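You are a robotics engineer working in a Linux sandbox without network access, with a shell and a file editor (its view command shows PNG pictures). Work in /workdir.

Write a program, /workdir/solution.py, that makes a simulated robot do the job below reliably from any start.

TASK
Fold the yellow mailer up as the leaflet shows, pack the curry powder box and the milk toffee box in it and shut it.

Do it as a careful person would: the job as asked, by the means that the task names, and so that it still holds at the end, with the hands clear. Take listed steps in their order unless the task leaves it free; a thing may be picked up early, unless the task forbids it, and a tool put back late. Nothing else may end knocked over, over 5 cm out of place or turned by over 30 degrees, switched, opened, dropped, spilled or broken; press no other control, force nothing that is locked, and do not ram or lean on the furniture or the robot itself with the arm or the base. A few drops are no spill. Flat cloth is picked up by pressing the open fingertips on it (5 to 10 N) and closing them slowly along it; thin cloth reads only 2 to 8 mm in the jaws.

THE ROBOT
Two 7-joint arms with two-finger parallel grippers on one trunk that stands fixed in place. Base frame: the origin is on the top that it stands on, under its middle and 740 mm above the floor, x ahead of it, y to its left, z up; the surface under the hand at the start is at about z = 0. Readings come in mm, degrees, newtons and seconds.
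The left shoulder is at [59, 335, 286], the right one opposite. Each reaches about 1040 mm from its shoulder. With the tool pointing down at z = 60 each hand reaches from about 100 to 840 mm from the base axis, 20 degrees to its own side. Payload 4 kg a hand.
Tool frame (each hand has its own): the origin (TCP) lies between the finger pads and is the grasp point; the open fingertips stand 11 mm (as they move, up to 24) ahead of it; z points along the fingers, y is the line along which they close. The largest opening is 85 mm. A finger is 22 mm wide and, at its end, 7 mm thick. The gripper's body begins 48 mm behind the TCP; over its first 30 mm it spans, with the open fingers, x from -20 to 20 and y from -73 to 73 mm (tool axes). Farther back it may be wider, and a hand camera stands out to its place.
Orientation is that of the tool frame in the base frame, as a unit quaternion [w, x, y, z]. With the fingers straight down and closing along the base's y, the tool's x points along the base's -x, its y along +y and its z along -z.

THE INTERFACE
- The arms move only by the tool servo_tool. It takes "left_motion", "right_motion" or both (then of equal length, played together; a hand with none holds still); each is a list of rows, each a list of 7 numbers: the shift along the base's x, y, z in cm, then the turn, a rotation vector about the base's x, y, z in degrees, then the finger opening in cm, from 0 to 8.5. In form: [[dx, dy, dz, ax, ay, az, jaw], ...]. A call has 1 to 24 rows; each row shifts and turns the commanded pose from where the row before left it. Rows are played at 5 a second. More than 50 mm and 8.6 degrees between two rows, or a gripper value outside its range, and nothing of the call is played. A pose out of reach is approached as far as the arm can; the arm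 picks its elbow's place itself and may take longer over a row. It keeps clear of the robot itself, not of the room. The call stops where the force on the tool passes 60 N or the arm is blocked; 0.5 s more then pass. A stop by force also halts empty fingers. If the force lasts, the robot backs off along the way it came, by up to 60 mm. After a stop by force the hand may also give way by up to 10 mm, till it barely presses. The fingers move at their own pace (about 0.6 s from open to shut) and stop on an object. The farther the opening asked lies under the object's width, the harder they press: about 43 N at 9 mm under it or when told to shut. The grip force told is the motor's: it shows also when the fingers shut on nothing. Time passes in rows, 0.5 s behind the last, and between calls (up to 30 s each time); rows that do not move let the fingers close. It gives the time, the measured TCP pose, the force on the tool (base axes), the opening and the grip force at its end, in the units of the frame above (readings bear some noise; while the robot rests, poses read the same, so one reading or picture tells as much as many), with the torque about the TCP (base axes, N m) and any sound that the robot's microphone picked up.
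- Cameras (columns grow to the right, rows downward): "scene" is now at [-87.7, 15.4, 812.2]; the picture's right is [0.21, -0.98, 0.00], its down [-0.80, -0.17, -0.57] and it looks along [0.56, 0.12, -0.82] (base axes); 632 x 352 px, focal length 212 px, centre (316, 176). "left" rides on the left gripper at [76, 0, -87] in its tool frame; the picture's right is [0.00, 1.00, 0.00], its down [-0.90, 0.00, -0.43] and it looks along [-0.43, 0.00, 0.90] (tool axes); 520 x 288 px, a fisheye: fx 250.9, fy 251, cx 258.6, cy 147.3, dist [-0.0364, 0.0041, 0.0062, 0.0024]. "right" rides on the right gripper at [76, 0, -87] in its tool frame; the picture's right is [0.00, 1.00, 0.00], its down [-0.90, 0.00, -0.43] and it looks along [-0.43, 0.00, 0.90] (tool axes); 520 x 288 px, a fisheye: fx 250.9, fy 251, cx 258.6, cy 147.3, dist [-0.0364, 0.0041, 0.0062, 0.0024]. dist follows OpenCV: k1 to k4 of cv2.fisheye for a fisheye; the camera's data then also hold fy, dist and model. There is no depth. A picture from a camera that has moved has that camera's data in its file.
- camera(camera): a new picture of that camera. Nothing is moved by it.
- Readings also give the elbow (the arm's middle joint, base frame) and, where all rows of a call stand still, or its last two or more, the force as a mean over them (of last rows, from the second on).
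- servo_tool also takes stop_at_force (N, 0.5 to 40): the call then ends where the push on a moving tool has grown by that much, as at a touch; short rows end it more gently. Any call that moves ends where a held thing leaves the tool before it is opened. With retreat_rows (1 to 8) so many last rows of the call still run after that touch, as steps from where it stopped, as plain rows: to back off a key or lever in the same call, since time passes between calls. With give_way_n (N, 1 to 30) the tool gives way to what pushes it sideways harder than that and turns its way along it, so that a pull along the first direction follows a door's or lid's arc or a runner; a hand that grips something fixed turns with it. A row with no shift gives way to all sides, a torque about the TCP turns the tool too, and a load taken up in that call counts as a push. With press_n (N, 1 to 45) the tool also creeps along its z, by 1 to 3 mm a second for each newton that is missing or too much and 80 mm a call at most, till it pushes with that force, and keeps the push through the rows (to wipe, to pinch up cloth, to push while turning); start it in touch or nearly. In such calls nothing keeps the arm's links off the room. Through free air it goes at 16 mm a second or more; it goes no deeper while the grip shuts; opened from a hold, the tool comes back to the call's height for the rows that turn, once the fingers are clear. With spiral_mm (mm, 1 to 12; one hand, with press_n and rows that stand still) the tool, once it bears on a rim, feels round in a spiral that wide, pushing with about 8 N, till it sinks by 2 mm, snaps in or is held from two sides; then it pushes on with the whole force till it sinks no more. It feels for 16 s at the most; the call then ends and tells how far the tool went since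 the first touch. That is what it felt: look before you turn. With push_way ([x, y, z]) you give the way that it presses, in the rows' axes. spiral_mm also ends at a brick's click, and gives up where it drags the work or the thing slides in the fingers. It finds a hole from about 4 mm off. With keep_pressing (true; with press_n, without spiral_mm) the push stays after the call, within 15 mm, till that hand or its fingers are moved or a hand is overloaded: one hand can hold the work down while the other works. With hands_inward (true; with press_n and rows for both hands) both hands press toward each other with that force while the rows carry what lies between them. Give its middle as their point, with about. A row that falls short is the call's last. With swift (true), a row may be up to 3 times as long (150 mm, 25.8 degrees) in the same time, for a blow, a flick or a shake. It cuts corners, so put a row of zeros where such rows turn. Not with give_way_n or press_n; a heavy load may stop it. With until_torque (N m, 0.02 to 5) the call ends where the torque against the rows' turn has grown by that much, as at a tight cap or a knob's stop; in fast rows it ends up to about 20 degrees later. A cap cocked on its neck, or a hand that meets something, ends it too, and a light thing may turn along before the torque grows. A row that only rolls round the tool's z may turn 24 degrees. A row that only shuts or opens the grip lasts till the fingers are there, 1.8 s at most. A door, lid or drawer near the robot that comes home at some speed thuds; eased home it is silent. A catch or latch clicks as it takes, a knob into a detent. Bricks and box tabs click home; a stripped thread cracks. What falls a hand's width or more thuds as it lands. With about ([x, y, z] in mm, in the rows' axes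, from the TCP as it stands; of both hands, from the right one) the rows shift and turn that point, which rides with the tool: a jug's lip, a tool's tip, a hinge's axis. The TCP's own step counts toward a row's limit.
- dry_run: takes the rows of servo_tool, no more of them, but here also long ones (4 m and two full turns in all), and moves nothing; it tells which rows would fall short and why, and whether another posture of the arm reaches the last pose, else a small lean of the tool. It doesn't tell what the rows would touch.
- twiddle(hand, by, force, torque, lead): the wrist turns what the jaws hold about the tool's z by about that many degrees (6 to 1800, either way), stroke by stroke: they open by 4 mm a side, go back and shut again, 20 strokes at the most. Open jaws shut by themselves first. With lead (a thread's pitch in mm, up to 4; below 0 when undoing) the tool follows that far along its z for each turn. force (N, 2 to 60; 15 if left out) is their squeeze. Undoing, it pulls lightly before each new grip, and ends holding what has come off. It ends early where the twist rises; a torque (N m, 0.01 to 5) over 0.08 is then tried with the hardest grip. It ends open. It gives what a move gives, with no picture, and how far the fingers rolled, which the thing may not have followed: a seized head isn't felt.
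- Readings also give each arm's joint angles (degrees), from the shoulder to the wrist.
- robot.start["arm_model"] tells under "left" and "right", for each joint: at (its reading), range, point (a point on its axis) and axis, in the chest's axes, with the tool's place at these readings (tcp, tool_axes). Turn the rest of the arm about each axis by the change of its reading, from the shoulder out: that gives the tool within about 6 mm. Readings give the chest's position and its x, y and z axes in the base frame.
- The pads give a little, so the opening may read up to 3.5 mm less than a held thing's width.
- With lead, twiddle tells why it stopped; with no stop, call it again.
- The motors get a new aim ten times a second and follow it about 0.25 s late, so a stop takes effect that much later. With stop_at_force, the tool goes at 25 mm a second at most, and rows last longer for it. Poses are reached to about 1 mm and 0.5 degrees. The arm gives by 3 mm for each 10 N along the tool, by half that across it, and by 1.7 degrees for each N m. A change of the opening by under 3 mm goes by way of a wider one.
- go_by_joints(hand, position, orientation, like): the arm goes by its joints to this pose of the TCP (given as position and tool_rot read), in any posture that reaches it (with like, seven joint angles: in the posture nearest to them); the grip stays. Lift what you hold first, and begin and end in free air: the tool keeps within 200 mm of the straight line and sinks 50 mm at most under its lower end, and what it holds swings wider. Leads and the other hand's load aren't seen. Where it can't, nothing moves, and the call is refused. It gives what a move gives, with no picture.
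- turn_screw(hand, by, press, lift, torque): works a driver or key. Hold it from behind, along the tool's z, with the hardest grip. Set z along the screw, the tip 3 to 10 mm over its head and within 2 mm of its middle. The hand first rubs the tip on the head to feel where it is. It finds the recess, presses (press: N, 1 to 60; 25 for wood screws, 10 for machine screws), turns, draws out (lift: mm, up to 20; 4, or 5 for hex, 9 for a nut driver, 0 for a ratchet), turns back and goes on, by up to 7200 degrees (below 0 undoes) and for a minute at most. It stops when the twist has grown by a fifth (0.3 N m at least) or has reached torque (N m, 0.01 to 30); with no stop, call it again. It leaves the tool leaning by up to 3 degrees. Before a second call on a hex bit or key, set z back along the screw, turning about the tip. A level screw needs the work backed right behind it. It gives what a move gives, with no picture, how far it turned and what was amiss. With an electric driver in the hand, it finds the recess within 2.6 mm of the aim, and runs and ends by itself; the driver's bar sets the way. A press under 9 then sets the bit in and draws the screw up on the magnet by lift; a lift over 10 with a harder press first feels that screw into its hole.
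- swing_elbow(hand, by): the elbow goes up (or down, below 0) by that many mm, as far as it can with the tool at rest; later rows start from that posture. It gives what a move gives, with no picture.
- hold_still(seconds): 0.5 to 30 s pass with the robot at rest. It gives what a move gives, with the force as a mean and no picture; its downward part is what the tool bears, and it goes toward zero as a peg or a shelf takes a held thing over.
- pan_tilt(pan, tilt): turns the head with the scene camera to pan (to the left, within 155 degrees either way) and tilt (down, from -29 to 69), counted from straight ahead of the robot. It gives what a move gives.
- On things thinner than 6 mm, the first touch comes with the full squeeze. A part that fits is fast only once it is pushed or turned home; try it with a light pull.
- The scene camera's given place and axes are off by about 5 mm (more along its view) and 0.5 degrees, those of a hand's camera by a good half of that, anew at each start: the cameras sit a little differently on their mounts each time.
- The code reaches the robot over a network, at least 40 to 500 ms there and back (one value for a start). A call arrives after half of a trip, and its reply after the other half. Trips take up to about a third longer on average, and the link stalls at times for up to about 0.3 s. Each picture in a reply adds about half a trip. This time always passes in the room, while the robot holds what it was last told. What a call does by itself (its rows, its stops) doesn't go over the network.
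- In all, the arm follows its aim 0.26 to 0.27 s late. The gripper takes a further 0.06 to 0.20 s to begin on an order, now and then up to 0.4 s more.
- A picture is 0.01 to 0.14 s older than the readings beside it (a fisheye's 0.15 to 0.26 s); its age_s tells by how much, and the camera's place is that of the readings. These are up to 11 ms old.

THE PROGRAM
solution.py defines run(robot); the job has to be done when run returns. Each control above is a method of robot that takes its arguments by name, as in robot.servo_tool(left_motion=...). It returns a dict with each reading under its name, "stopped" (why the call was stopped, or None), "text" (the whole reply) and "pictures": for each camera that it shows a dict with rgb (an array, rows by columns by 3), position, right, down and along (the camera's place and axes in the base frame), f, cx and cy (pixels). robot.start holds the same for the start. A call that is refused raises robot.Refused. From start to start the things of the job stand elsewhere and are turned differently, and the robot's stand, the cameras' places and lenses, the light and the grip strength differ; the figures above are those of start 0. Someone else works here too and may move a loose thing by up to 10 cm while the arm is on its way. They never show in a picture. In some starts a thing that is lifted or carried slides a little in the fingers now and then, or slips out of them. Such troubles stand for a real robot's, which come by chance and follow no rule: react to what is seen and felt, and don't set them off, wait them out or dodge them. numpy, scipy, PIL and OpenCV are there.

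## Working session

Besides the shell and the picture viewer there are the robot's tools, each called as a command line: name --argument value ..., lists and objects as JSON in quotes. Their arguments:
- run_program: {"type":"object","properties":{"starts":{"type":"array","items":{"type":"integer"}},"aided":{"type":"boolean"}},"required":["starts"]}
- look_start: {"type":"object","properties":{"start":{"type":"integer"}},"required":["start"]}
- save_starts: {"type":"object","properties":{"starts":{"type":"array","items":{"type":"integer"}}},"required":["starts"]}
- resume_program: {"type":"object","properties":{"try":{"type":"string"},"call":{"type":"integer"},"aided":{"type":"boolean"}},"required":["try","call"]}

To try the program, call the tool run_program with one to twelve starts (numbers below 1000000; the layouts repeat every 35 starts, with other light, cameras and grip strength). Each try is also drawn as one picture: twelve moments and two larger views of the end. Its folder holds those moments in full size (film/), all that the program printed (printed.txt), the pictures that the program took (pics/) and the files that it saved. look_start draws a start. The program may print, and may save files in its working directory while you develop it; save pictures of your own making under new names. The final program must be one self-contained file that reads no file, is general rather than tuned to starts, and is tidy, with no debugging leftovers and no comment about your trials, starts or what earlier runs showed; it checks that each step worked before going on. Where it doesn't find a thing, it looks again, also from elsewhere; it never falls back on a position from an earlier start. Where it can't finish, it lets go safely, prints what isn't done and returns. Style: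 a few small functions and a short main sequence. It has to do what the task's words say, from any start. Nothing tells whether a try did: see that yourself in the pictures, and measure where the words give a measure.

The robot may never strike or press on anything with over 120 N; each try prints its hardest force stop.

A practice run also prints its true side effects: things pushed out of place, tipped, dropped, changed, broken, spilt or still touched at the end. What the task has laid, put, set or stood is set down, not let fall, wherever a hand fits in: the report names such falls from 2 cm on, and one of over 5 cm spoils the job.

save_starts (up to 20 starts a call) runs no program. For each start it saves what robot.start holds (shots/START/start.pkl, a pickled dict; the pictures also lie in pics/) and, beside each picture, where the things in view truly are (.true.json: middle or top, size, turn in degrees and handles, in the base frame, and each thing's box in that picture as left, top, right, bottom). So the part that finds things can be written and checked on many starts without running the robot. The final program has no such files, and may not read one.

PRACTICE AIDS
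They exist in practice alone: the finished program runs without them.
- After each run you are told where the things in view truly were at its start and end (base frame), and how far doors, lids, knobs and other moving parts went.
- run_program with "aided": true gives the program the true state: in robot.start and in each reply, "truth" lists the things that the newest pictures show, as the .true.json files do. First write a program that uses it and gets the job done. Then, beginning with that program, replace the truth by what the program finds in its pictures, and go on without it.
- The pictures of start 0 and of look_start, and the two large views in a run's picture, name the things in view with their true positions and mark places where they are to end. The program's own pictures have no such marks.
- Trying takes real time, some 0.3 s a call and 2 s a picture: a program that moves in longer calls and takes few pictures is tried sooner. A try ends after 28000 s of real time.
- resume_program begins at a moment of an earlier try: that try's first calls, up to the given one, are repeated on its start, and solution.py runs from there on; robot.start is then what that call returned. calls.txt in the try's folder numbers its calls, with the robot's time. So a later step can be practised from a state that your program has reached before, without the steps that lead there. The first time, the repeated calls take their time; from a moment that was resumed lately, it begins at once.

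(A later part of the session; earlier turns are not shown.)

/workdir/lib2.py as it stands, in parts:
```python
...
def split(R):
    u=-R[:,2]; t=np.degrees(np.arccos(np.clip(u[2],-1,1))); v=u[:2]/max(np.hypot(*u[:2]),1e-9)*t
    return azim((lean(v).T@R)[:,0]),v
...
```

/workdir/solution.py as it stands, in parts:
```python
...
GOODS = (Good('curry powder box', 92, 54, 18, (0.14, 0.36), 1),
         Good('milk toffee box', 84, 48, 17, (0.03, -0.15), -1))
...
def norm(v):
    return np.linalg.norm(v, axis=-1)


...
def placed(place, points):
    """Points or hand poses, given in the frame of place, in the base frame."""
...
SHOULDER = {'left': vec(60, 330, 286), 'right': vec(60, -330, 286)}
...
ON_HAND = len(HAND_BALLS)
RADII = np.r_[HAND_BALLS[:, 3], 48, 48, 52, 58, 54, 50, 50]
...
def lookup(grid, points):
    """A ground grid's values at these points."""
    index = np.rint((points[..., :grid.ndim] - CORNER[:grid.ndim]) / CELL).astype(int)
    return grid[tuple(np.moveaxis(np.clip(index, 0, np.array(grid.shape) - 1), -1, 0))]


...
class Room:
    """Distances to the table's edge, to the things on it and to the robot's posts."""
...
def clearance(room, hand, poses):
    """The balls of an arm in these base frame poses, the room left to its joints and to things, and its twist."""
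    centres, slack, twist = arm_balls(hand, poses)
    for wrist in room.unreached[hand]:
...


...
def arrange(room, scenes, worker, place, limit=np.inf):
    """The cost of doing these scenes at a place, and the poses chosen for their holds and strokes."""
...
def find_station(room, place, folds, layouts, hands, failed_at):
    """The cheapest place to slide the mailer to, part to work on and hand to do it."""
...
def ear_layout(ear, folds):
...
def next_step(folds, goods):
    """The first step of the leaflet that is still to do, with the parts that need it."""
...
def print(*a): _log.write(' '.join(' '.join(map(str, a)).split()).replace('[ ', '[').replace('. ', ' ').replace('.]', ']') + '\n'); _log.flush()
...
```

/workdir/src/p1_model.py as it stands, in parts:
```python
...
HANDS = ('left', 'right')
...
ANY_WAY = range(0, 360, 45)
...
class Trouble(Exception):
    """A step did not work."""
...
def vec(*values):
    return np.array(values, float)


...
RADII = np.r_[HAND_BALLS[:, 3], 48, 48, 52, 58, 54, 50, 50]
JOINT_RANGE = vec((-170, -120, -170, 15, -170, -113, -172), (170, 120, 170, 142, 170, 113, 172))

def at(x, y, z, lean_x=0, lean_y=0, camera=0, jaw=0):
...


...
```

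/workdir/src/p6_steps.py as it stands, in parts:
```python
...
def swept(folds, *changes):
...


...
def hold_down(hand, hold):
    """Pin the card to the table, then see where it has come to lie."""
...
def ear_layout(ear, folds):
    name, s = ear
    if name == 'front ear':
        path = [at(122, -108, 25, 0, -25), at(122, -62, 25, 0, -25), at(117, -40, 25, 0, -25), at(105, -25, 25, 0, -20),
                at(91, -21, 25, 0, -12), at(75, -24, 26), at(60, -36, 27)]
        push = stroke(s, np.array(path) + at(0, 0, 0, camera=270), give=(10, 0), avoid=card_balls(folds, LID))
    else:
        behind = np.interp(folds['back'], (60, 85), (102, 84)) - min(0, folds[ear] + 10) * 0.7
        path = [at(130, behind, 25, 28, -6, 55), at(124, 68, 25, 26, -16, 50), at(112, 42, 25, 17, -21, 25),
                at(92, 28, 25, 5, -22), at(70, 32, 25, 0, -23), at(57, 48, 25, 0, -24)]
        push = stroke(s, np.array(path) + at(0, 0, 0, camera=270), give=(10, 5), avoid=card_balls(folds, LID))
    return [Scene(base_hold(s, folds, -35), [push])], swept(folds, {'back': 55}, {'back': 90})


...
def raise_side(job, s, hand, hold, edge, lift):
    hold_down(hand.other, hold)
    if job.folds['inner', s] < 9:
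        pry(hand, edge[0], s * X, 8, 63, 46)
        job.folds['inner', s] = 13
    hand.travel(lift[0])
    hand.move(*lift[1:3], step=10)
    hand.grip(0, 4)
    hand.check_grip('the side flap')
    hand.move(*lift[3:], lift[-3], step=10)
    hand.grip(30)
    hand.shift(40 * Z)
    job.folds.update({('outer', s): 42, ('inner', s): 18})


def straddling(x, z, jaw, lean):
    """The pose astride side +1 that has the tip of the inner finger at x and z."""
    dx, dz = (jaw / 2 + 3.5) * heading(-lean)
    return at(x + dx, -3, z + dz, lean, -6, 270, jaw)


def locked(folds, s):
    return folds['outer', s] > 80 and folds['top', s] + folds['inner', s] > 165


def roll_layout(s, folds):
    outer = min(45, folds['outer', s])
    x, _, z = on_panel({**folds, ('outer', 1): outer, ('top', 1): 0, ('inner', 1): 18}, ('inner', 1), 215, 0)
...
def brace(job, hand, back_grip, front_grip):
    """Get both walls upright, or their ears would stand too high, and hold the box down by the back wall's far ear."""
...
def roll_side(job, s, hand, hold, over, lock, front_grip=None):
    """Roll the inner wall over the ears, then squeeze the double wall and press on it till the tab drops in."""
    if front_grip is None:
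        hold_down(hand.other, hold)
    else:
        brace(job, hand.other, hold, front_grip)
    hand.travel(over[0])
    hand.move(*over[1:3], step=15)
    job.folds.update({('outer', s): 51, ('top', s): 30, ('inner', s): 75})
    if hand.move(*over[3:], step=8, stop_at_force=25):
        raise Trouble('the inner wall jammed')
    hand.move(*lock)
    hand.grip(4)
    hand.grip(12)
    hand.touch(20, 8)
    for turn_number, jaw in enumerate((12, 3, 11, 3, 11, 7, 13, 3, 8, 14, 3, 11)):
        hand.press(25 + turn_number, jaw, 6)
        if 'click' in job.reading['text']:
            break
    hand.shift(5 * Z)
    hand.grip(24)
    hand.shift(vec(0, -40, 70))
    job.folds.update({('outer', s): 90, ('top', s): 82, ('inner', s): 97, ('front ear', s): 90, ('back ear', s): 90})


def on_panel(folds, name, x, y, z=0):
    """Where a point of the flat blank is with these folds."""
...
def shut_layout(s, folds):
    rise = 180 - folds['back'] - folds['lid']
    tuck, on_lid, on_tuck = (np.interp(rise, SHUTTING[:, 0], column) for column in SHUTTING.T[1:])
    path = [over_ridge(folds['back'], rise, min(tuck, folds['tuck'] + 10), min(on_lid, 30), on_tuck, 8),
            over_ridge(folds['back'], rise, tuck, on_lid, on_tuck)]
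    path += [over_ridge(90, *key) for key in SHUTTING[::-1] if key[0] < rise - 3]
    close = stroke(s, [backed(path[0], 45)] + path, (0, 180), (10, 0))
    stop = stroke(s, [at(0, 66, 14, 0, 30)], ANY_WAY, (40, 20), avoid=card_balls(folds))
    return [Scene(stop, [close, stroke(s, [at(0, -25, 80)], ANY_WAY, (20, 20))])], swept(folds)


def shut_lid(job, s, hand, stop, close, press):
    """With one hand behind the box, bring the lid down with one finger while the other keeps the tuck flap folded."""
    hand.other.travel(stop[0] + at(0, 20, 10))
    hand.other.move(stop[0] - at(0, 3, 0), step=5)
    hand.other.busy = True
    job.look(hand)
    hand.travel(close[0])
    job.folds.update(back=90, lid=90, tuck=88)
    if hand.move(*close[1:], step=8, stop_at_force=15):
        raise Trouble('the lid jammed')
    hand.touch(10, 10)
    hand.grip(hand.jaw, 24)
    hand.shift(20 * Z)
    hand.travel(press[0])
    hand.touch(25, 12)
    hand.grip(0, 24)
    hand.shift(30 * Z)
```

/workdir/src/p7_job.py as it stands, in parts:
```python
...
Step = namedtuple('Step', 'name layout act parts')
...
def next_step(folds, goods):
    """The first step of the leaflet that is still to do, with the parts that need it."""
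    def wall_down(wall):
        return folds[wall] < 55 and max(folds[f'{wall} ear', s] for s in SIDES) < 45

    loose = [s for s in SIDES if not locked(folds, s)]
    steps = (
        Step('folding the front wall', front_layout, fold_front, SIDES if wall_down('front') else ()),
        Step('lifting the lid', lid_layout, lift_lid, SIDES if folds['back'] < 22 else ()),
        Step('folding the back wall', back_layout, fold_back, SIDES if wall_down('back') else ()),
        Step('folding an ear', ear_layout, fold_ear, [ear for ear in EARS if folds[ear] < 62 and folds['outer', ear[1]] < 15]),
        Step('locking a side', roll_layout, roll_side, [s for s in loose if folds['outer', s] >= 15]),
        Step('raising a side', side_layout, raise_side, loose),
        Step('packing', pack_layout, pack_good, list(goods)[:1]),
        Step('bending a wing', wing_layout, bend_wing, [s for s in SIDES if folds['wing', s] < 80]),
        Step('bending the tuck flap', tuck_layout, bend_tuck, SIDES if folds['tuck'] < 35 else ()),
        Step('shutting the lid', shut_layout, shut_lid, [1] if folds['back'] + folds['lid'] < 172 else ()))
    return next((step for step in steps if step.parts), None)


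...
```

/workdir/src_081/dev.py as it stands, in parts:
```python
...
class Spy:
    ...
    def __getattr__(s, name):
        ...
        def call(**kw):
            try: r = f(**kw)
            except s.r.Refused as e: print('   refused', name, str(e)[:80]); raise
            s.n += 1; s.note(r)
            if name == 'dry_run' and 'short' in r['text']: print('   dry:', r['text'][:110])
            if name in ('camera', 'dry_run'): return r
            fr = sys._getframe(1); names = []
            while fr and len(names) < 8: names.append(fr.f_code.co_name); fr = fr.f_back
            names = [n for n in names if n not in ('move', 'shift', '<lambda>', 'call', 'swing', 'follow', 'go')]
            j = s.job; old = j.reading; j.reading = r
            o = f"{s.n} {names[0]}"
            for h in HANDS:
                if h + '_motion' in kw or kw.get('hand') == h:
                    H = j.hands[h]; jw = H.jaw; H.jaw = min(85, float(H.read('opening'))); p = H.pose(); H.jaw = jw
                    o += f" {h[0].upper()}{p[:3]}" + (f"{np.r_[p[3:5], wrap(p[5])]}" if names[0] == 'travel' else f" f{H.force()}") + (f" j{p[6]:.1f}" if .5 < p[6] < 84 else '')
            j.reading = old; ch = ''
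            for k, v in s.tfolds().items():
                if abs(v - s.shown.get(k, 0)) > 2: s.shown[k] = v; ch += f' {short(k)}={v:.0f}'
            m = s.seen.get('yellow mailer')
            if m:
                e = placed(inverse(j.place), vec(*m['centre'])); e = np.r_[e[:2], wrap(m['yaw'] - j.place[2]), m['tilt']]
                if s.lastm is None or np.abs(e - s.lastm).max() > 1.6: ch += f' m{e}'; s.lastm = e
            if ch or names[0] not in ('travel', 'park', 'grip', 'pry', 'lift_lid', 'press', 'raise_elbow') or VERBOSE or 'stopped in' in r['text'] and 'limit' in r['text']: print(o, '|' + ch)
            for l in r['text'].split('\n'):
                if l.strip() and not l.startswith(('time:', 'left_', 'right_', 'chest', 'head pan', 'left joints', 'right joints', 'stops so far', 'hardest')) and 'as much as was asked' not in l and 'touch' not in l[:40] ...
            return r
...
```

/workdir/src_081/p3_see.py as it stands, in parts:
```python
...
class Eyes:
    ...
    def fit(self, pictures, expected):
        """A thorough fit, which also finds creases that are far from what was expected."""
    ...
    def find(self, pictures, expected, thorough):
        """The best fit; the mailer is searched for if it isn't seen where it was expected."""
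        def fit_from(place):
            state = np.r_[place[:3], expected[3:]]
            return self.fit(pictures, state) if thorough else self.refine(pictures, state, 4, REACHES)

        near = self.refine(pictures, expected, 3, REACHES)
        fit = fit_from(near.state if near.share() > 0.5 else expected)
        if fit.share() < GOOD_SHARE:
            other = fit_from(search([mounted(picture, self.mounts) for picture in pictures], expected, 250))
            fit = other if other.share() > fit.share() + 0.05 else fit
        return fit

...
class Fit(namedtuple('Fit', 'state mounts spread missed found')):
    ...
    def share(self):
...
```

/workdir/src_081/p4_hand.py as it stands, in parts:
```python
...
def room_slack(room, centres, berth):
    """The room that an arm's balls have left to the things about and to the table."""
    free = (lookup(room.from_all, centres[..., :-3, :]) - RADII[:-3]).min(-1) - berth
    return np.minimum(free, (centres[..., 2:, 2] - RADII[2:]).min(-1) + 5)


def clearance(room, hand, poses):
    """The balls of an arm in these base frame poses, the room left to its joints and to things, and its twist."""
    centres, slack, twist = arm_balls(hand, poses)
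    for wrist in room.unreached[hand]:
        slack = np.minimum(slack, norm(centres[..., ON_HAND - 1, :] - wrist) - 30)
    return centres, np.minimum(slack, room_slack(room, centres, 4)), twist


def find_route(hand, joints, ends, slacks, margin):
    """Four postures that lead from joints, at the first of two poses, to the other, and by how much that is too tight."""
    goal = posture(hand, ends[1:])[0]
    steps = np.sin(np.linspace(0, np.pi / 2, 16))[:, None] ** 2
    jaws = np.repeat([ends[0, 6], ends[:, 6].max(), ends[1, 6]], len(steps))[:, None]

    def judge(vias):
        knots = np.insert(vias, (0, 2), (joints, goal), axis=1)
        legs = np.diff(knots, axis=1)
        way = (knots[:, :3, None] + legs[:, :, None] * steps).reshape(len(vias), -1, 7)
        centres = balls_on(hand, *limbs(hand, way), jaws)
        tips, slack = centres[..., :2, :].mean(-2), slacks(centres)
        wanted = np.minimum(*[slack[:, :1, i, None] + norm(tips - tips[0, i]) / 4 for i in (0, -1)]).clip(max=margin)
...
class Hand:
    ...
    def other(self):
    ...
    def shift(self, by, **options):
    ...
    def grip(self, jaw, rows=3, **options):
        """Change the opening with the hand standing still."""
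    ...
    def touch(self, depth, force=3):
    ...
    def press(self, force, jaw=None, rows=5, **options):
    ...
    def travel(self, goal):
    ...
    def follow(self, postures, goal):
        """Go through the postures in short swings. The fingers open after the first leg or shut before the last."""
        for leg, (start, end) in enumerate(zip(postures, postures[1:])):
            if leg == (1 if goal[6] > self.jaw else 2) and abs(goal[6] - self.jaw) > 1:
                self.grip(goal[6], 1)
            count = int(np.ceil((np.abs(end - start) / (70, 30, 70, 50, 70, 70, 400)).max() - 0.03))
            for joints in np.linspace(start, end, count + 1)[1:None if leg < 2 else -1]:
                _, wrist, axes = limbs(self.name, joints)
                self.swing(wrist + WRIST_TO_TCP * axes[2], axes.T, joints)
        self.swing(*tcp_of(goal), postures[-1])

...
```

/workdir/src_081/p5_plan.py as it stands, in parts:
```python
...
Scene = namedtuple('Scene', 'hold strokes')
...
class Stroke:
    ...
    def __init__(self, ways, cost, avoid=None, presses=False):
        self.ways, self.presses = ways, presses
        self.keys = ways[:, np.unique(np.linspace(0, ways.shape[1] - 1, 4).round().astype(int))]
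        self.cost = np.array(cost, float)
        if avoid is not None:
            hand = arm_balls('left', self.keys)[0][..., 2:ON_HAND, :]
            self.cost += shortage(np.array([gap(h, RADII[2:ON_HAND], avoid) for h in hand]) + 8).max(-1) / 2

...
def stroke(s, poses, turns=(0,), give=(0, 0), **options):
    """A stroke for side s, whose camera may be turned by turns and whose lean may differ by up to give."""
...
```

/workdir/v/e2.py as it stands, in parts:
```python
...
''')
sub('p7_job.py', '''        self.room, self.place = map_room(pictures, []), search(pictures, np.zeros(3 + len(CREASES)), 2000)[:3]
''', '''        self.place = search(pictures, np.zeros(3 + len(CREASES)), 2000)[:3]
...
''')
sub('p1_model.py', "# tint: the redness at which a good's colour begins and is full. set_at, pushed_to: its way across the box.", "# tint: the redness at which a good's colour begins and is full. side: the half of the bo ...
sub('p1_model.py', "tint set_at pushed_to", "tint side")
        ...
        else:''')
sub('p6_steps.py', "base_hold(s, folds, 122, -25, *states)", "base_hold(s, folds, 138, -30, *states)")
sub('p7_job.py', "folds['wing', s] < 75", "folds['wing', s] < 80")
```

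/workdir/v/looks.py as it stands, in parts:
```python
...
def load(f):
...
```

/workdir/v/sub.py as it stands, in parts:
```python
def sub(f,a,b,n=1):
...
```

View /workdir/v/a.png

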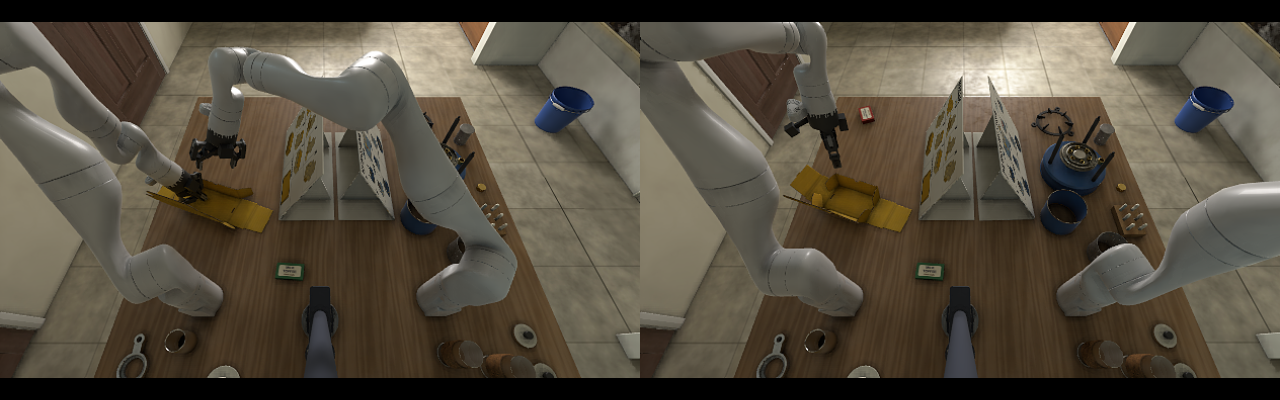

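```bash
cd /workdir; python - <<'E'
import json,glob
for s in (12,3,1):
    f=glob.glob(f'shots/{s}/**/*scene*.true.json',recursive=True)[0]
    d=json.load(open(f)); d=d if isinstance(d,list) else d.get('things',d)
    for t in d:
        if 'mailer' not in t['name']: print(s,{k:v for k,v in t.items() if k in('name','centre','size','yaw','top')})
E
cd v; python - <<'E'
import sys; sys.path.insert(0,'..')
import pickle,glob,numpy as np
from solution import *
S=pickle.load(open('../runs/081_start12/state405.pkl','rb')); room=Room(*S['room'])
sc,pts=ear_layout(('back ear',-1),S['folds'])
c,w=arrange(room,sc,'right',S['place']); import builtins as b
b.print(c)
P=placed(S['place'],w[1]); ce,sl,tw=clearance(room,'right',P)
for p,cc,s in zip(P,ce,sl): b.print(p, 'wrist',cc[ON_HAND-1],'elbow',cc[ON_HAND+3],'reach %.0f'%norm(cc[ON_HAND-1]-SHOULDER['right']), 'slack %.0f'%s, (lookup(room.from_all,cc)-RADII)[ON_HAND:])
h=room.heights; b.print(h[68:80,85:108:2])
E
```

```text
12 {'name': 'curry powder box', 'centre': [843.0, 416.0, 9.0], 'size': [92.0, 54.0, 18.0], 'yaw': 21.0}
12 {'name': 'milk toffee box', 'centre': [213.0, 219.0, 9.0], 'size': [84.0, 48.0, 17.0], 'yaw': -95.0}
12 {'name': 'leaflet', 'centre': [530.0, 46.0, 133.0], 'size': [420.0, 193.0, 265.0], 'yaw': 180.0}
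3 {'name': 'curry powder box', 'centre': [851.0, 400.0, 9.0], 'size': [92.0, 54.0, 18.0], 'yaw': -31.0}
3 {'name': 'milk toffee box', 'centre': [282.0, 203.0, 9.0], 'size': [84.0, 48.0, 17.0], 'yaw': -18.0}
3 {'name': 'leaflet', 'centre': [530.0, 46.0, 133.0], 'size': [420.0, 193.0, 265.0], 'yaw': 180.0}
3 {'name': 'leaflet', 'centre': [530.0, -162.0, 133.0], 'size': [420.0, 193.0, 265.0], 'yaw': 0.0}
1 {'name': 'curry powder box', 'centre': [188.0, -357.0, 9.0], 'size': [92.0, 54.0, 18.0], 'yaw': 165.0}
1 {'name': 'milk toffee box', 'centre': [214.0, 454.0, 9.0], 'size': [84.0, 48.0, 17.0], 'yaw': 40.0}
160.51583520184525
[ 252.  292.   25.   -5.  -33. -435.    0.] wrist [222. 109. 303.] elbow [166. -41. 573.] reach 469 slack 19 [ 89. 127. 113.  98.  93. 106.   2.]
[ 280.  288.   25.    5.  -35. -430.    0.] wrist [305.  99. 299.] elbow [219. -53. 560.] reach 494 slack -24 [ 36. 109. 169. 149. 133. 109.   3.]
[ 308.  290.   25.   12.  -28. -405.    0.] wrist [377. 136. 313.] elbow [251. -49. 534.] reach 564 slack 15 [ 39.  87. 147. 179. 160. 107.   3.]
[ 328.  304.   25.   17.  -17. -380.    0.] wrist [426. 209. 330.] elbow [271. -20. 477.] reach 653 slack 59 [ 67.  69. 103. 145. 130. 112.   2.]
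[ 332.  327.   25.   20.  -12. -380.    0.] wrist [445. 256. 331.] elbow [279.   4. 419.] reach 703 slack 19 [ 86.  55.  63.  83.  83. 106.  16.]
[ 321.  344.   25.   21.  -13. -380.    0.] wrist [439. 272. 329.] elbow [276.  13. 399.] reach 713 slack 9 [104.  53.  43.  63.  69. 102.   9.]
[[  0   0   0   0   0   0   0   0   0   0   0   0]
 [  0   0   0   0   0   0   0   0   0   0   0   0]
 [  0   0   0   0   0   0   0   0   0   0   0   0]
 [  0   0   0   0   0   0   0   0   0   0   0   0]
 [  0 110   0 290 290 290 290 160 120   0   0   0]
 [  0 190 290 290 290 290 290 160 120  70   0   0]
 [  0 190 290 290 290 290 290 160 100  70   0   0]
 [  0 190 290 290 290 290 290 170  90  70   0   0]
 [  0 190 290 290 290 290 290 170  80  60   0   0]
 [  0 190 290 290 290 290 290 170  70  50   0   0]
 [  0 190 290 290 290 290 290 170  50  40   0   0]
 [  0 200 290 290 290 290 290 160  40  10   0   0]]
```

```bash
cd /workdir/v; python - <<'E'
from sub import sub
sub('p4_hand.py',"jaws = np.repeat([ends[0, 6], ends[:, 6].max(), ends[1, 6]], len(steps))[:, None]","jaws = np.repeat(ends[[0, 1, 1], 6], len(steps))[:, None]")
sub('p4_hand.py','''"""Go through the postures in short swings. The fingers open after the first leg or shut before the last."""''','''"""Go through the postures in short swings. The fingers open or shut after the first leg."""''')
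sub('p4_hand.py',"if leg == (1 if goal[6] > self.jaw else 2) and abs","if leg == 1 and abs")
sub('p4_hand.py',"free = (lookup(room.from_all, centres[..., :-3, :]) - RADII[:-3]).min(-1) - berth","free = (lookup(room.from_all, centres[..., :-3, :]) - RADII[:-3] - berth).min(-1)")
sub('p4_hand.py',"room_slack(room, centres, 4))","room_slack(room, centres, 4 + ELBOW_DRIFT))")
sub('p1_model.py',"JOINT_RANGE =","ELBOW_DRIFT = np.r_[np.zeros(ON_HAND), 12, 25, 38, 50]  # how far the forearm's balls may stray during a stroke\nJOINT_RANGE =")
sub('p5_plan.py',"ways.shape[1] - 1, 4)","ways.shape[1] - 1, 6)")
sub('p6_steps.py',"""path = [at(130, behind, 25, 28, -6, 55), at(124, 68, 25, 26, -16, 50), at(112, 42, 25, 17, -21, 25),
                at(92, 28, 25, 5, -22), at(70, 32, 25, 0, -23), at(57, 48, 25, 0, -24)]""",
"""path = [at(x, behind, 25, 28, -6, 55) for x in (155, 130)]
        path += [at(124, 68, 25, 26, -16, 50), at(112, 42, 25, 17, -21, 25), at(92, 28, 25, 5, -22),
                 at(70, 32, 25, 0, -23), at(57, 48, 25, 0, -24)]""")
sub('p7_job.py',"if folds[ear] < 62 and","if folds[ear] < 70 and")
sub('p6_steps.py','''    if front_grip is None:
        hold_down(hand.other, hold)
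    else:
        brace(job, hand.other, hold, front_grip)
''','''    outer = job.folds['outer', s]
    if front_grip is None:
        hold_down(hand.other, hold)
    else:
        brace(job, hand.other, hold, front_grip)
    if job.folds['outer', s] < outer - 10:
        raise Trouble('the side wall has sunk back')
''')
sub('p6_steps.py','''    return [Scene(stop, [close, stroke(s, [at(0, -25, 80)], ANY_WAY, (20, 20))])], swept(folds)
''','''    return [Scene(stop, [close])], swept(folds)
''')
sub('p6_steps.py',"def shut_lid(job, s, hand, stop, close, press):","def shut_lid(job, s, hand, stop, close):")
sub('p6_steps.py','''    hand.shift(20 * Z)
    hand.travel(press[0])
    hand.touch(25, 12)
    hand.grip(0, 24)
    hand.shift(30 * Z)
''','''    hand.shift(40 * Z)
    job.pressed = False


def press_layout(s, folds):
    height = on_panel(folds, 'lid', 0, 190)[2]
    return [Scene(None, [stroke(s, [at(0, -25, z) for z in (height + 20, 60)], ANY_WAY, (20, 20))])], swept(folds)


def press_lid(job, s, hand, press):
    hand.travel(press[0])
    hand.touch(press[0, 2] - press[1, 2] + 6, 12)
    hand.grip(0, 24)
    hand.shift(30 * Z)
    job.folds.update(back=90, lid=90)
''')
sub('p6_steps.py',"    job.pressed = False\n","")
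sub('p7_job.py',"""        Step('shutting the lid', shut_layout, shut_lid, [1] if folds['back'] + folds['lid'] < 172 else ()))""",
"""        Step('shutting the lid', shut_layout, shut_lid, [1] if folds['back'] + folds['lid'] < 155 else ()),
        Step('pressing the lid home', press_layout, press_lid, [1] if folds['back'] + folds['lid'] < 178 else ()))""")
sub('p3_see.py',"fit = other if other.share() > fit.share() + 0.05 else fit","fit = other if other.share() > fit.share() + 0.05 + abs(other.state[2] - expected[2]) / 900 else fit")
E
grep -n "hand.shift(40 \* Z)" ../src/p6_steps.py
```

```text
191:    hand.shift(40 * Z)
376:    hand.shift(40 * Z)
```

```bash
cd /workdir/v; python - <<'E'
from sub import sub
sub('p6_steps.py',"    return [Scene(stop, [close])], swept(folds)\n","    return [Scene(stop, [close, press_stroke(s, 65)])], swept(folds)\n")
sub('p6_steps.py',"def shut_lid(job, s, hand, stop, close):","def shut_lid(job, s, hand, stop, close, press):")
sub('p6_steps.py','''    hand.grip(hand.jaw, 24)
    hand.shift(40 * Z)


def press_layout(s, folds):
    height = on_panel(folds, 'lid', 0, 190)[2]
    return [Scene(None, [stroke(s, [at(0, -25, z) for z in (height + 20, 60)], ANY_WAY, (20, 20))])], swept(folds)
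''','''    hand.grip(hand.jaw, 24)
    hand.shift(30 * Z)
    press_lid(job, s, hand, press)


def press_stroke(s, height):
    return stroke(s, [at(0, -25, z) for z in (height + 20, 55)], ANY_WAY, (20, 20))


def press_layout(s, folds):
    return [Scene(None, [press_stroke(s, on_panel(folds, 'lid', 0, 190)[2])])], swept(folds)
''')
sub('p6_steps.py',"hand.touch(press[0, 2] - press[1, 2] + 6, 12)","hand.touch(press[0, 2] - press[1, 2], 12)")
sub('p7_job.py',"< 178 else","< 174 else")
sub('dev.py',"            j.reading = old; ch = ''\n","            if 'leant' in r['text']: o += ' elb' + str([vec(*r[h + '_elbow']) for h in HANDS])\n            j.reading = old; ch = ''\n")
E
cd ..; ./b.sh False; cp -r src src_082
```

```text
(no output)
```

```bash
cd /workdir/v; cat > st.py <<'E'
import sys; sys.path.insert(0,'..')
import pickle,glob,time,numpy as np, builtins as b
from solution import *
run=sys.argv[1]; fs=sorted(glob.glob(f'../runs/{run}/state*'),key=lambda f:int(f.split('state')[1][:-4])); last=None
for f in fs:
    S=pickle.load(open(f,'rb')); goods={g:S['goods'][g.name] for g in GOODS if g.name in S['goods']}
    step=next_step(S['folds'],goods)
    if step is None or (step.name,*step.parts)==last: continue
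    last=(step.name,*step.parts); room=Room(*S['room']); t=time.time()
    try: st=find_station(room,S['place'],S['folds'],{p:step.layout(p,S['folds']) for p in step.parts},HANDS,[])
    except Trouble as e: b.print(S['n'],step.name,e); continue
    c=arrange(room,step.layout(st.part,S['folds'])[0],st.worker,st.place)[0]
    b.print(S['n'],step.name,S['place'],'->',st.place,'%.0f own %.0f'%(st.cost,c),st.part if not isinstance(st.part,Good) else '',st.worker,'%.0fs'%(time.time()-t),flush=True)
E
(timeout 500 python st.py 081_start3 > o1.txt 2>&1 &) ; timeout 500 python st.py 081_start24 > o2.txt 2>&1; sleep 20; cat o1.txt o2.txt
```

```text
29 folding the front wall [ 537.  421. -175.] -> [ 477.  421. -190.] 417 own 263 -1 left 27s
139 lifting the lid [ 504.  440. -192.] -> [ 444.  400. -312.] 256 own 31 -1 left 7s
234 folding the back wall [ 507.  362. -312.] -> [ 507.  362. -312.] 93 own 93 -1 left 1s
276 folding an ear [ 557.  356. -310.] -> [ 517.  356. -295.] 234 own 93 ('back ear', 1) left 9s
315 folding an ear [ 558.  358. -310.] -> [ 438.  358. -310.] 237 own 75 ('front ear', 1) left 8s
372 folding an ear [ 440.  362. -309.] -> [ 360.  402. -294.] 226 own 66 ('front ear', -1) right 6s
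471 folding an ear [ 361.  400. -295.] -> [ 361.  300. -145.] 327 own 78 ('back ear', -1) left 6s
513 raising a side [ 361.  401. -294.] -> [ 361.  401. -294.] 31 own 31 1 left 0s
571 locking a side [ 362.  405. -294.] -> [ 322.  385. -264.] 149 own 0 1 left 2s
638 raising a side [ 312.  389. -260.] -> [ 352.  269. -155.] 349 own 131 -1 left 6s
721 locking a side [ 353.  267. -155.] -> [ 353.  267. -155.] 140 own 140 -1 left 0s
774 packing [ 354.  268. -154.] -> [ 354.  268. -154.] 0 own 0  left 0s
823 packing [ 352.  267. -154.] -> [ 352.  267. -154.] 0 own 0  right 0s
28 folding the front wall [184.  19.  95.] -> [224.  39. 110.] 546 own 334 -1 right 23s
161 lifting the lid [221.  33. 105.] -> [221. 133. 195.] 313 own 32 -1 right 3s
261 folding the back wall [219. 133. 193.] -> [259. 213. 268.] 296 own 62 1 left 4s
355 folding an ear [234. 172. 252.] -> [254. 212.  72.] 400 own 118 ('back ear', 1) left 12s
448 folding an ear [274. 352. 267.] -> [234.  32. 132.] 433 own 66 ('front ear', -1) right 10s
502 folding an ear [233. 209. 188.] -> [253.  89.  98.] 271 own 64 ('front ear', 1) left 4s
559 folding an ear [235.  66. 113.] -> [ 235. -174.  113.] 305 own 98 ('back ear', -1) right 4s
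```

run_program --starts '[25,12,0,24,1,4,7,10,15,13,18,5]' --aided true

```text
start 25: the program ran to its end; ended at 2947 s after 1296 calls; force stops 0; side effects: none; picture: runs/082_start25/film.png
truly, at the start (base frame, mm): yellow mailer middle [536.0, 473.0, 2.0], turned 155.0 degrees; curry powder box middle [804.0, 441.0, 9.0], turned -89.0 degrees; yellow mailer inside top [535.0, 470.0, 3.0], turned 155.0 degrees; milk toffee box middle [228.0, 382.0, 9.0], turned 88.0 degrees; leaflet middle [530.0, 51.0, 133.0], turned 180.0 degrees; yellow mailer right back ear middle [405.0, 445.0, 2.0], turned to 0.0 degrees (shut 90.0, open 0.0); leaflet middle [530.0, -162.0, 133.0], turned 0.0 degrees; yellow mailer right lid wing middle [378.0, 368.0, 2.0], turned to 0.0 degrees (shut 90.0, open 0.0); yellow mailer right outer wall middle [428.0, 523.0, 2.0], turned to -0.0 degrees (shut 90.0, open 0.0); yellow mailer back wall middle [502.0, 399.0, 2.0], turned to -0.0 degrees (shut 90.0, open 0.0); yellow mailer right wall top middle [398.0, 538.0, 2.0], turned to -0.0 degrees (shut 90.0, open 0.0); yellow mailer lid middle [468.0, 326.0, 2.0], turned to -0.0 degrees (shut 90.0, open 0.0); yellow mailer right inner wall middle [368.0, 551.0, 2.0], turned to -0.0 degrees (shut 90.0, open 0.0); yellow mailer right front ear middle [473.0, 592.0, 2.0], turned to -0.0 degrees (shut 90.0, open 0.0); yellow mailer tuck flap middle [436.0, 256.0, 2.0], turned to -0.0 degrees (shut 90.0, open 0.0); yellow mailer front wall middle [571.0, 547.0, 2.0], turned to 0.0 degrees (shut 90.0, open 0.0)
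truly, at the end (base frame, mm): wide pierced sleeve middle [195.0, -455.0, 38.0], turned 0.0 degrees
truly, parts that move: yellow mailer right back ear turns from 90 (shut) to 0 (open) degrees: 0 at the start, -28 to 171.1 on the way, 89.5 at the end; yellow mailer right lid wing turns from 90 (shut) to 0 (open) degrees: 0 at the start, 0 to 160.2 on the way, 92.4 at the end; yellow mailer right outer wall turns from 90 (shut) to 0 (open) degrees: -0 at the start, -0.1 to 90.5 on the way, 89.6 at the end; yellow mailer back wall turns from 90 (shut) to 0 (open) degrees: -0 at the start, -0 to 148.5 on the way, 91.2 at the end; yellow mailer right wall top turns from 90 (shut) to 0 (open) degrees: -0 at the start, -0 to 90.3 on the way, 84.8 at the end; yellow mailer lid turns from 90 (shut) to 0 (open) degrees: -0 at the start, -0.1 to 91.5 on the way, 91.5 at the end; yellow mailer right inner wall turns from 90 (shut) to 0 (open) degrees: -0 at the start, -0 to 133.7 on the way, 94.5 at the end; yellow mailer right front ear turns from 90 (shut) to 0 (open) degrees: -0 at the start, -76.2 to 164.8 on the way, 89.4 at the end

start 12: the program ran to its end; ended at 2019 s after 920 calls; force stops 0; side effects: none; picture: runs/082_start12/film.png
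truly, at the start (base frame, mm): yellow mailer middle [466.0, 427.0, 2.0], turned -174.0 degrees; curry powder box middle [843.0, 416.0, 9.0], turned 21.0 degrees; yellow mailer inside top [466.0, 423.0, 3.0], turned -174.0 degrees; milk toffee box middle [213.0, 219.0, 9.0], turned -95.0 degrees; leaflet middle [530.0, 46.0, 133.0], turned 180.0 degrees; yellow mailer front wall middle [457.0, 509.0, 2.0], turned to 0.0 degrees (shut 90.0, open 0.0); yellow mailer right front ear middle [350.0, 496.0, 2.0], turned to -0.0 degrees (shut 90.0, open 0.0); yellow mailer right outer wall middle [348.0, 414.0, 2.0], turned to -0.0 degrees (shut 90.0, open 0.0); yellow mailer right wall top middle [314.0, 411.0, 2.0], turned to -0.0 degrees (shut 90.0, open 0.0); yellow mailer back wall middle [475.0, 346.0, 2.0], turned to -0.0 degrees (shut 90.0, open 0.0); yellow mailer right back ear middle [368.0, 336.0, 2.0], turned to 0.0 degrees (shut 90.0, open 0.0); yellow mailer right inner wall middle [281.0, 407.0, 2.0], turned to -0.0 degrees (shut 90.0, open 0.0); yellow mailer left front ear middle [564.0, 519.0, 2.0], turned to -0.0 degrees (shut 90.0, open 0.0); yellow mailer left outer wall middle [584.0, 440.0, 2.0], turned to -0.0 degrees (shut 90.0, open 0.0); yellow mailer left back ear middle [581.0, 359.0, 2.0], turned to 0.0 degrees (shut 90.0, open 0.0); yellow mailer left wall top middle [618.0, 444.0, 2.0], turned to -0.0 degrees (shut 90.0, open 0.0)
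truly, at the end (base frame, mm): yellow mailer middle [422.0, 359.0, 2.0], turned 117.0 degrees; curry powder box middle [402.0, 392.0, 12.0], turned 27.0 degrees; yellow mailer inside top [419.0, 357.0, 3.0], turned 117.0 degrees; milk toffee box middle [167.0, 58.0, 9.0], turned -95.0 degrees; yellow mailer tuck flap middle [368.0, 331.0, 189.0], turned to 0.8 degrees (shut 90.0, open 0.0); yellow mailer lid middle [370.0, 333.0, 112.0], turned to 1.1 degrees (shut 90.0, open 0.0); yellow mailer right lid wing middle [325.0, 421.0, 112.0], turned to -1.0 degrees (shut 90.0, open 0.0); yellow mailer right wall top middle [383.0, 435.0, 62.0], turned to 91.7 degrees (shut 90.0, open 0.0); yellow mailer front wall middle [468.0, 383.0, 32.0], turned to 90.4 degrees (shut 90.0, open 0.0); yellow mailer right inner wall middle [385.0, 432.0, 33.0], turned to 87.6 degrees (shut 90.0, open 0.0); yellow mailer right outer wall middle [382.0, 438.0, 32.0], turned to 89.5 degrees (shut 90.0, open 0.0); yellow mailer left wall top middle [461.0, 283.0, 63.0], turned to 90.2 degrees (shut 90.0, open 0.0); yellow mailer left lid wing middle [414.0, 244.0, 112.0], turned to -4.3 degrees (shut 90.0, open 0.0); yellow mailer back wall middle [374.0, 335.0, 32.0], turned to 86.2 degrees (shut 90.0, open 0.0); yellow mailer left inner wall middle [459.0, 287.0, 33.0], turned to 89.2 degrees (shut 90.0, open 0.0); yellow mailer left outer wall middle [462.0, 280.0, 32.0], turned to 89.5 degrees (shut 90.0, open 0.0)
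truly, parts that move: yellow mailer front wall turns from 90 (shut) to 0 (open) degrees: 0 at the start, 0 to 161.3 on the way, 90.4 at the end; yellow mailer right front ear turns from 90 (shut) to 0 (open) degrees: -0 at the start, -78.6 to 164.6 on the way, 89.4 at the end; yellow mailer right outer wall turns from 90 (shut) to 0 (open) degrees: -0 at the start, -0.1 to 90.5 on the way, 89.5 at the end; yellow mailer right wall top turns from 90 (shut) to 0 (open) degrees: -0 at the start, -0 to 93.3 on the way, 91.7 at the end; yellow mailer back wall turns from 90 (shut) to 0 (open) degrees: -0 at the start, -0 to 150 on the way, 86.2 at the end; yellow mailer right back ear turns from 90 (shut) to 0 (open) degrees: 0 at the start, -33.7 to 172 on the way, 89.4 at the end; yellow mailer right inner wall turns from 90 (shut) to 0 (open) degrees: -0 at the start, -0 to 140.5 on the way, 87.6 at the end; yellow mailer left front ear turns from 90 (shut) to 0 (open) degrees: -0 at the start, -78.6 to 164.1 on the way, 89.4 at the end

start 0: the program ran to its end; ended at 2349 s after 1108 calls; force stops 1, the hardest at 60 N; side effects: none; picture: runs/082_start0/film.png
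truly, at the start (base frame, mm): yellow mailer middle [608.0, 417.0, 2.0], turned 174.0 degrees; curry powder box middle [795.0, 200.0, 9.0], turned -25.0 degrees; yellow mailer inside top [607.0, 413.0, 3.0], turned 174.0 degrees; milk toffee box middle [302.0, 297.0, 9.0], turned -159.0 degrees; stove tank middle [530.0, -425.0, 101.0], turned 0.0 degrees; heat shield middle [325.0, -340.0, 46.0], turned 0.0 degrees; yellow mailer right inner wall middle [423.0, 438.0, 2.0], turned to 0.0 degrees (shut 90.0, open 0.0); yellow mailer right wall top middle [456.0, 434.0, 2.0], turned to 0.0 degrees (shut 90.0, open 0.0); yellow mailer right front ear middle [510.0, 509.0, 2.0], turned to -0.0 degrees (shut 90.0, open 0.0); leaflet middle [530.0, -162.0, 133.0], turned 0.0 degrees; yellow mailer right outer wall middle [489.0, 430.0, 2.0], turned to -0.0 degrees (shut 90.0, open 0.0); yellow mailer right back ear middle [492.0, 349.0, 2.0], turned to -0.0 degrees (shut 90.0, open 0.0); yellow mailer front wall middle [617.0, 499.0, 2.0], turned to 0.0 degrees (shut 90.0, open 0.0); pan support middle [798.0, -403.0, 11.0], turned 10.0 degrees; wide pierced sleeve middle [195.0, -455.0, 38.0], turned 0.0 degrees
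truly, at the end (base frame, mm): yellow mailer middle [393.0, 259.0, 2.0], turned 154.0 degrees; curry powder box middle [364.0, 277.0, 12.0], turned 62.0 degrees; yellow mailer inside top [391.0, 255.0, 3.0], turned 154.0 degrees; milk toffee box middle [189.0, 119.0, 9.0], turned -131.0 degrees; yellow mailer tuck flap middle [370.0, 212.0, 189.0], turned to -0.1 degrees (shut 90.0, open 0.0); yellow mailer lid middle [369.0, 209.0, 112.0], turned to 7.8 degrees (shut 90.0, open 0.0); yellow mailer right lid wing middle [279.0, 253.0, 112.0], turned to -1.3 degrees (shut 90.0, open 0.0); yellow mailer right wall top middle [317.0, 297.0, 62.0], turned to 91.4 degrees (shut 90.0, open 0.0); yellow mailer left lid wing middle [456.0, 163.0, 112.0], turned to -7.4 degrees (shut 90.0, open 0.0); yellow mailer right back ear middle [303.0, 268.0, 33.0], turned to 89.4 degrees (shut 90.0, open 0.0); yellow mailer right inner wall middle [320.0, 295.0, 33.0], turned to 88.0 degrees (shut 90.0, open 0.0); yellow mailer back wall middle [369.0, 210.0, 32.0], turned to 84.5 degrees (shut 90.0, open 0.0); yellow mailer right outer wall middle [314.0, 298.0, 32.0], turned to 89.5 degrees (shut 90.0, open 0.0); yellow mailer left wall top middle [470.0, 221.0, 63.0], turned to 85.5 degrees (shut 90.0, open 0.0); yellow mailer front wall middle [416.0, 305.0, 32.0], turned to 90.1 degrees (shut 90.0, open 0.0); yellow mailer left inner wall middle [466.0, 223.0, 33.0], turned to 93.8 degrees (shut 90.0, open 0.0)
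truly, parts that move: yellow mailer right inner wall turns from 90 (shut) to 0 (open) degrees: 0 at the start, 0 to 134.9 on the way, 88 at the end; yellow mailer right wall top turns from 90 (shut) to 0 (open) degrees: 0 at the start, -0.2 to 93.2 on the way, 91.4 at the end; yellow mailer right front ear turns from 90 (shut) to 0 (open) degrees: -0 at the start, -75.7 to 166.4 on the way, 89.4 at the end; yellow mailer right outer wall turns from 90 (shut) to 0 (open) degrees: -0 at the start, -0.4 to 90.5 on the way, 89.5 at the end; yellow mailer right back ear turns from 90 (shut) to 0 (open) degrees: -0 at the start, -30.5 to 156.3 on the way, 89.4 at the end; yellow mailer front wall turns from 90 (shut) to 0 (open) degrees: 0 at the start, 0 to 160.4 on the way, 90.1 at the end; yellow mailer left front ear turns from 90 (shut) to 0 (open) degrees: -0 at the start, -75.7 to 160.7 on the way, 89.4 at the end; yellow mailer back wall turns from 90 (shut) to 0 (open) degrees: 0.1 at the start, 0 to 149.3 on the way, 84.5 at the end

start 24: the program ran to its end; ended at 2703 s after 1104 calls; force stops 0; side effects: none; picture: runs/082_start24/film.png
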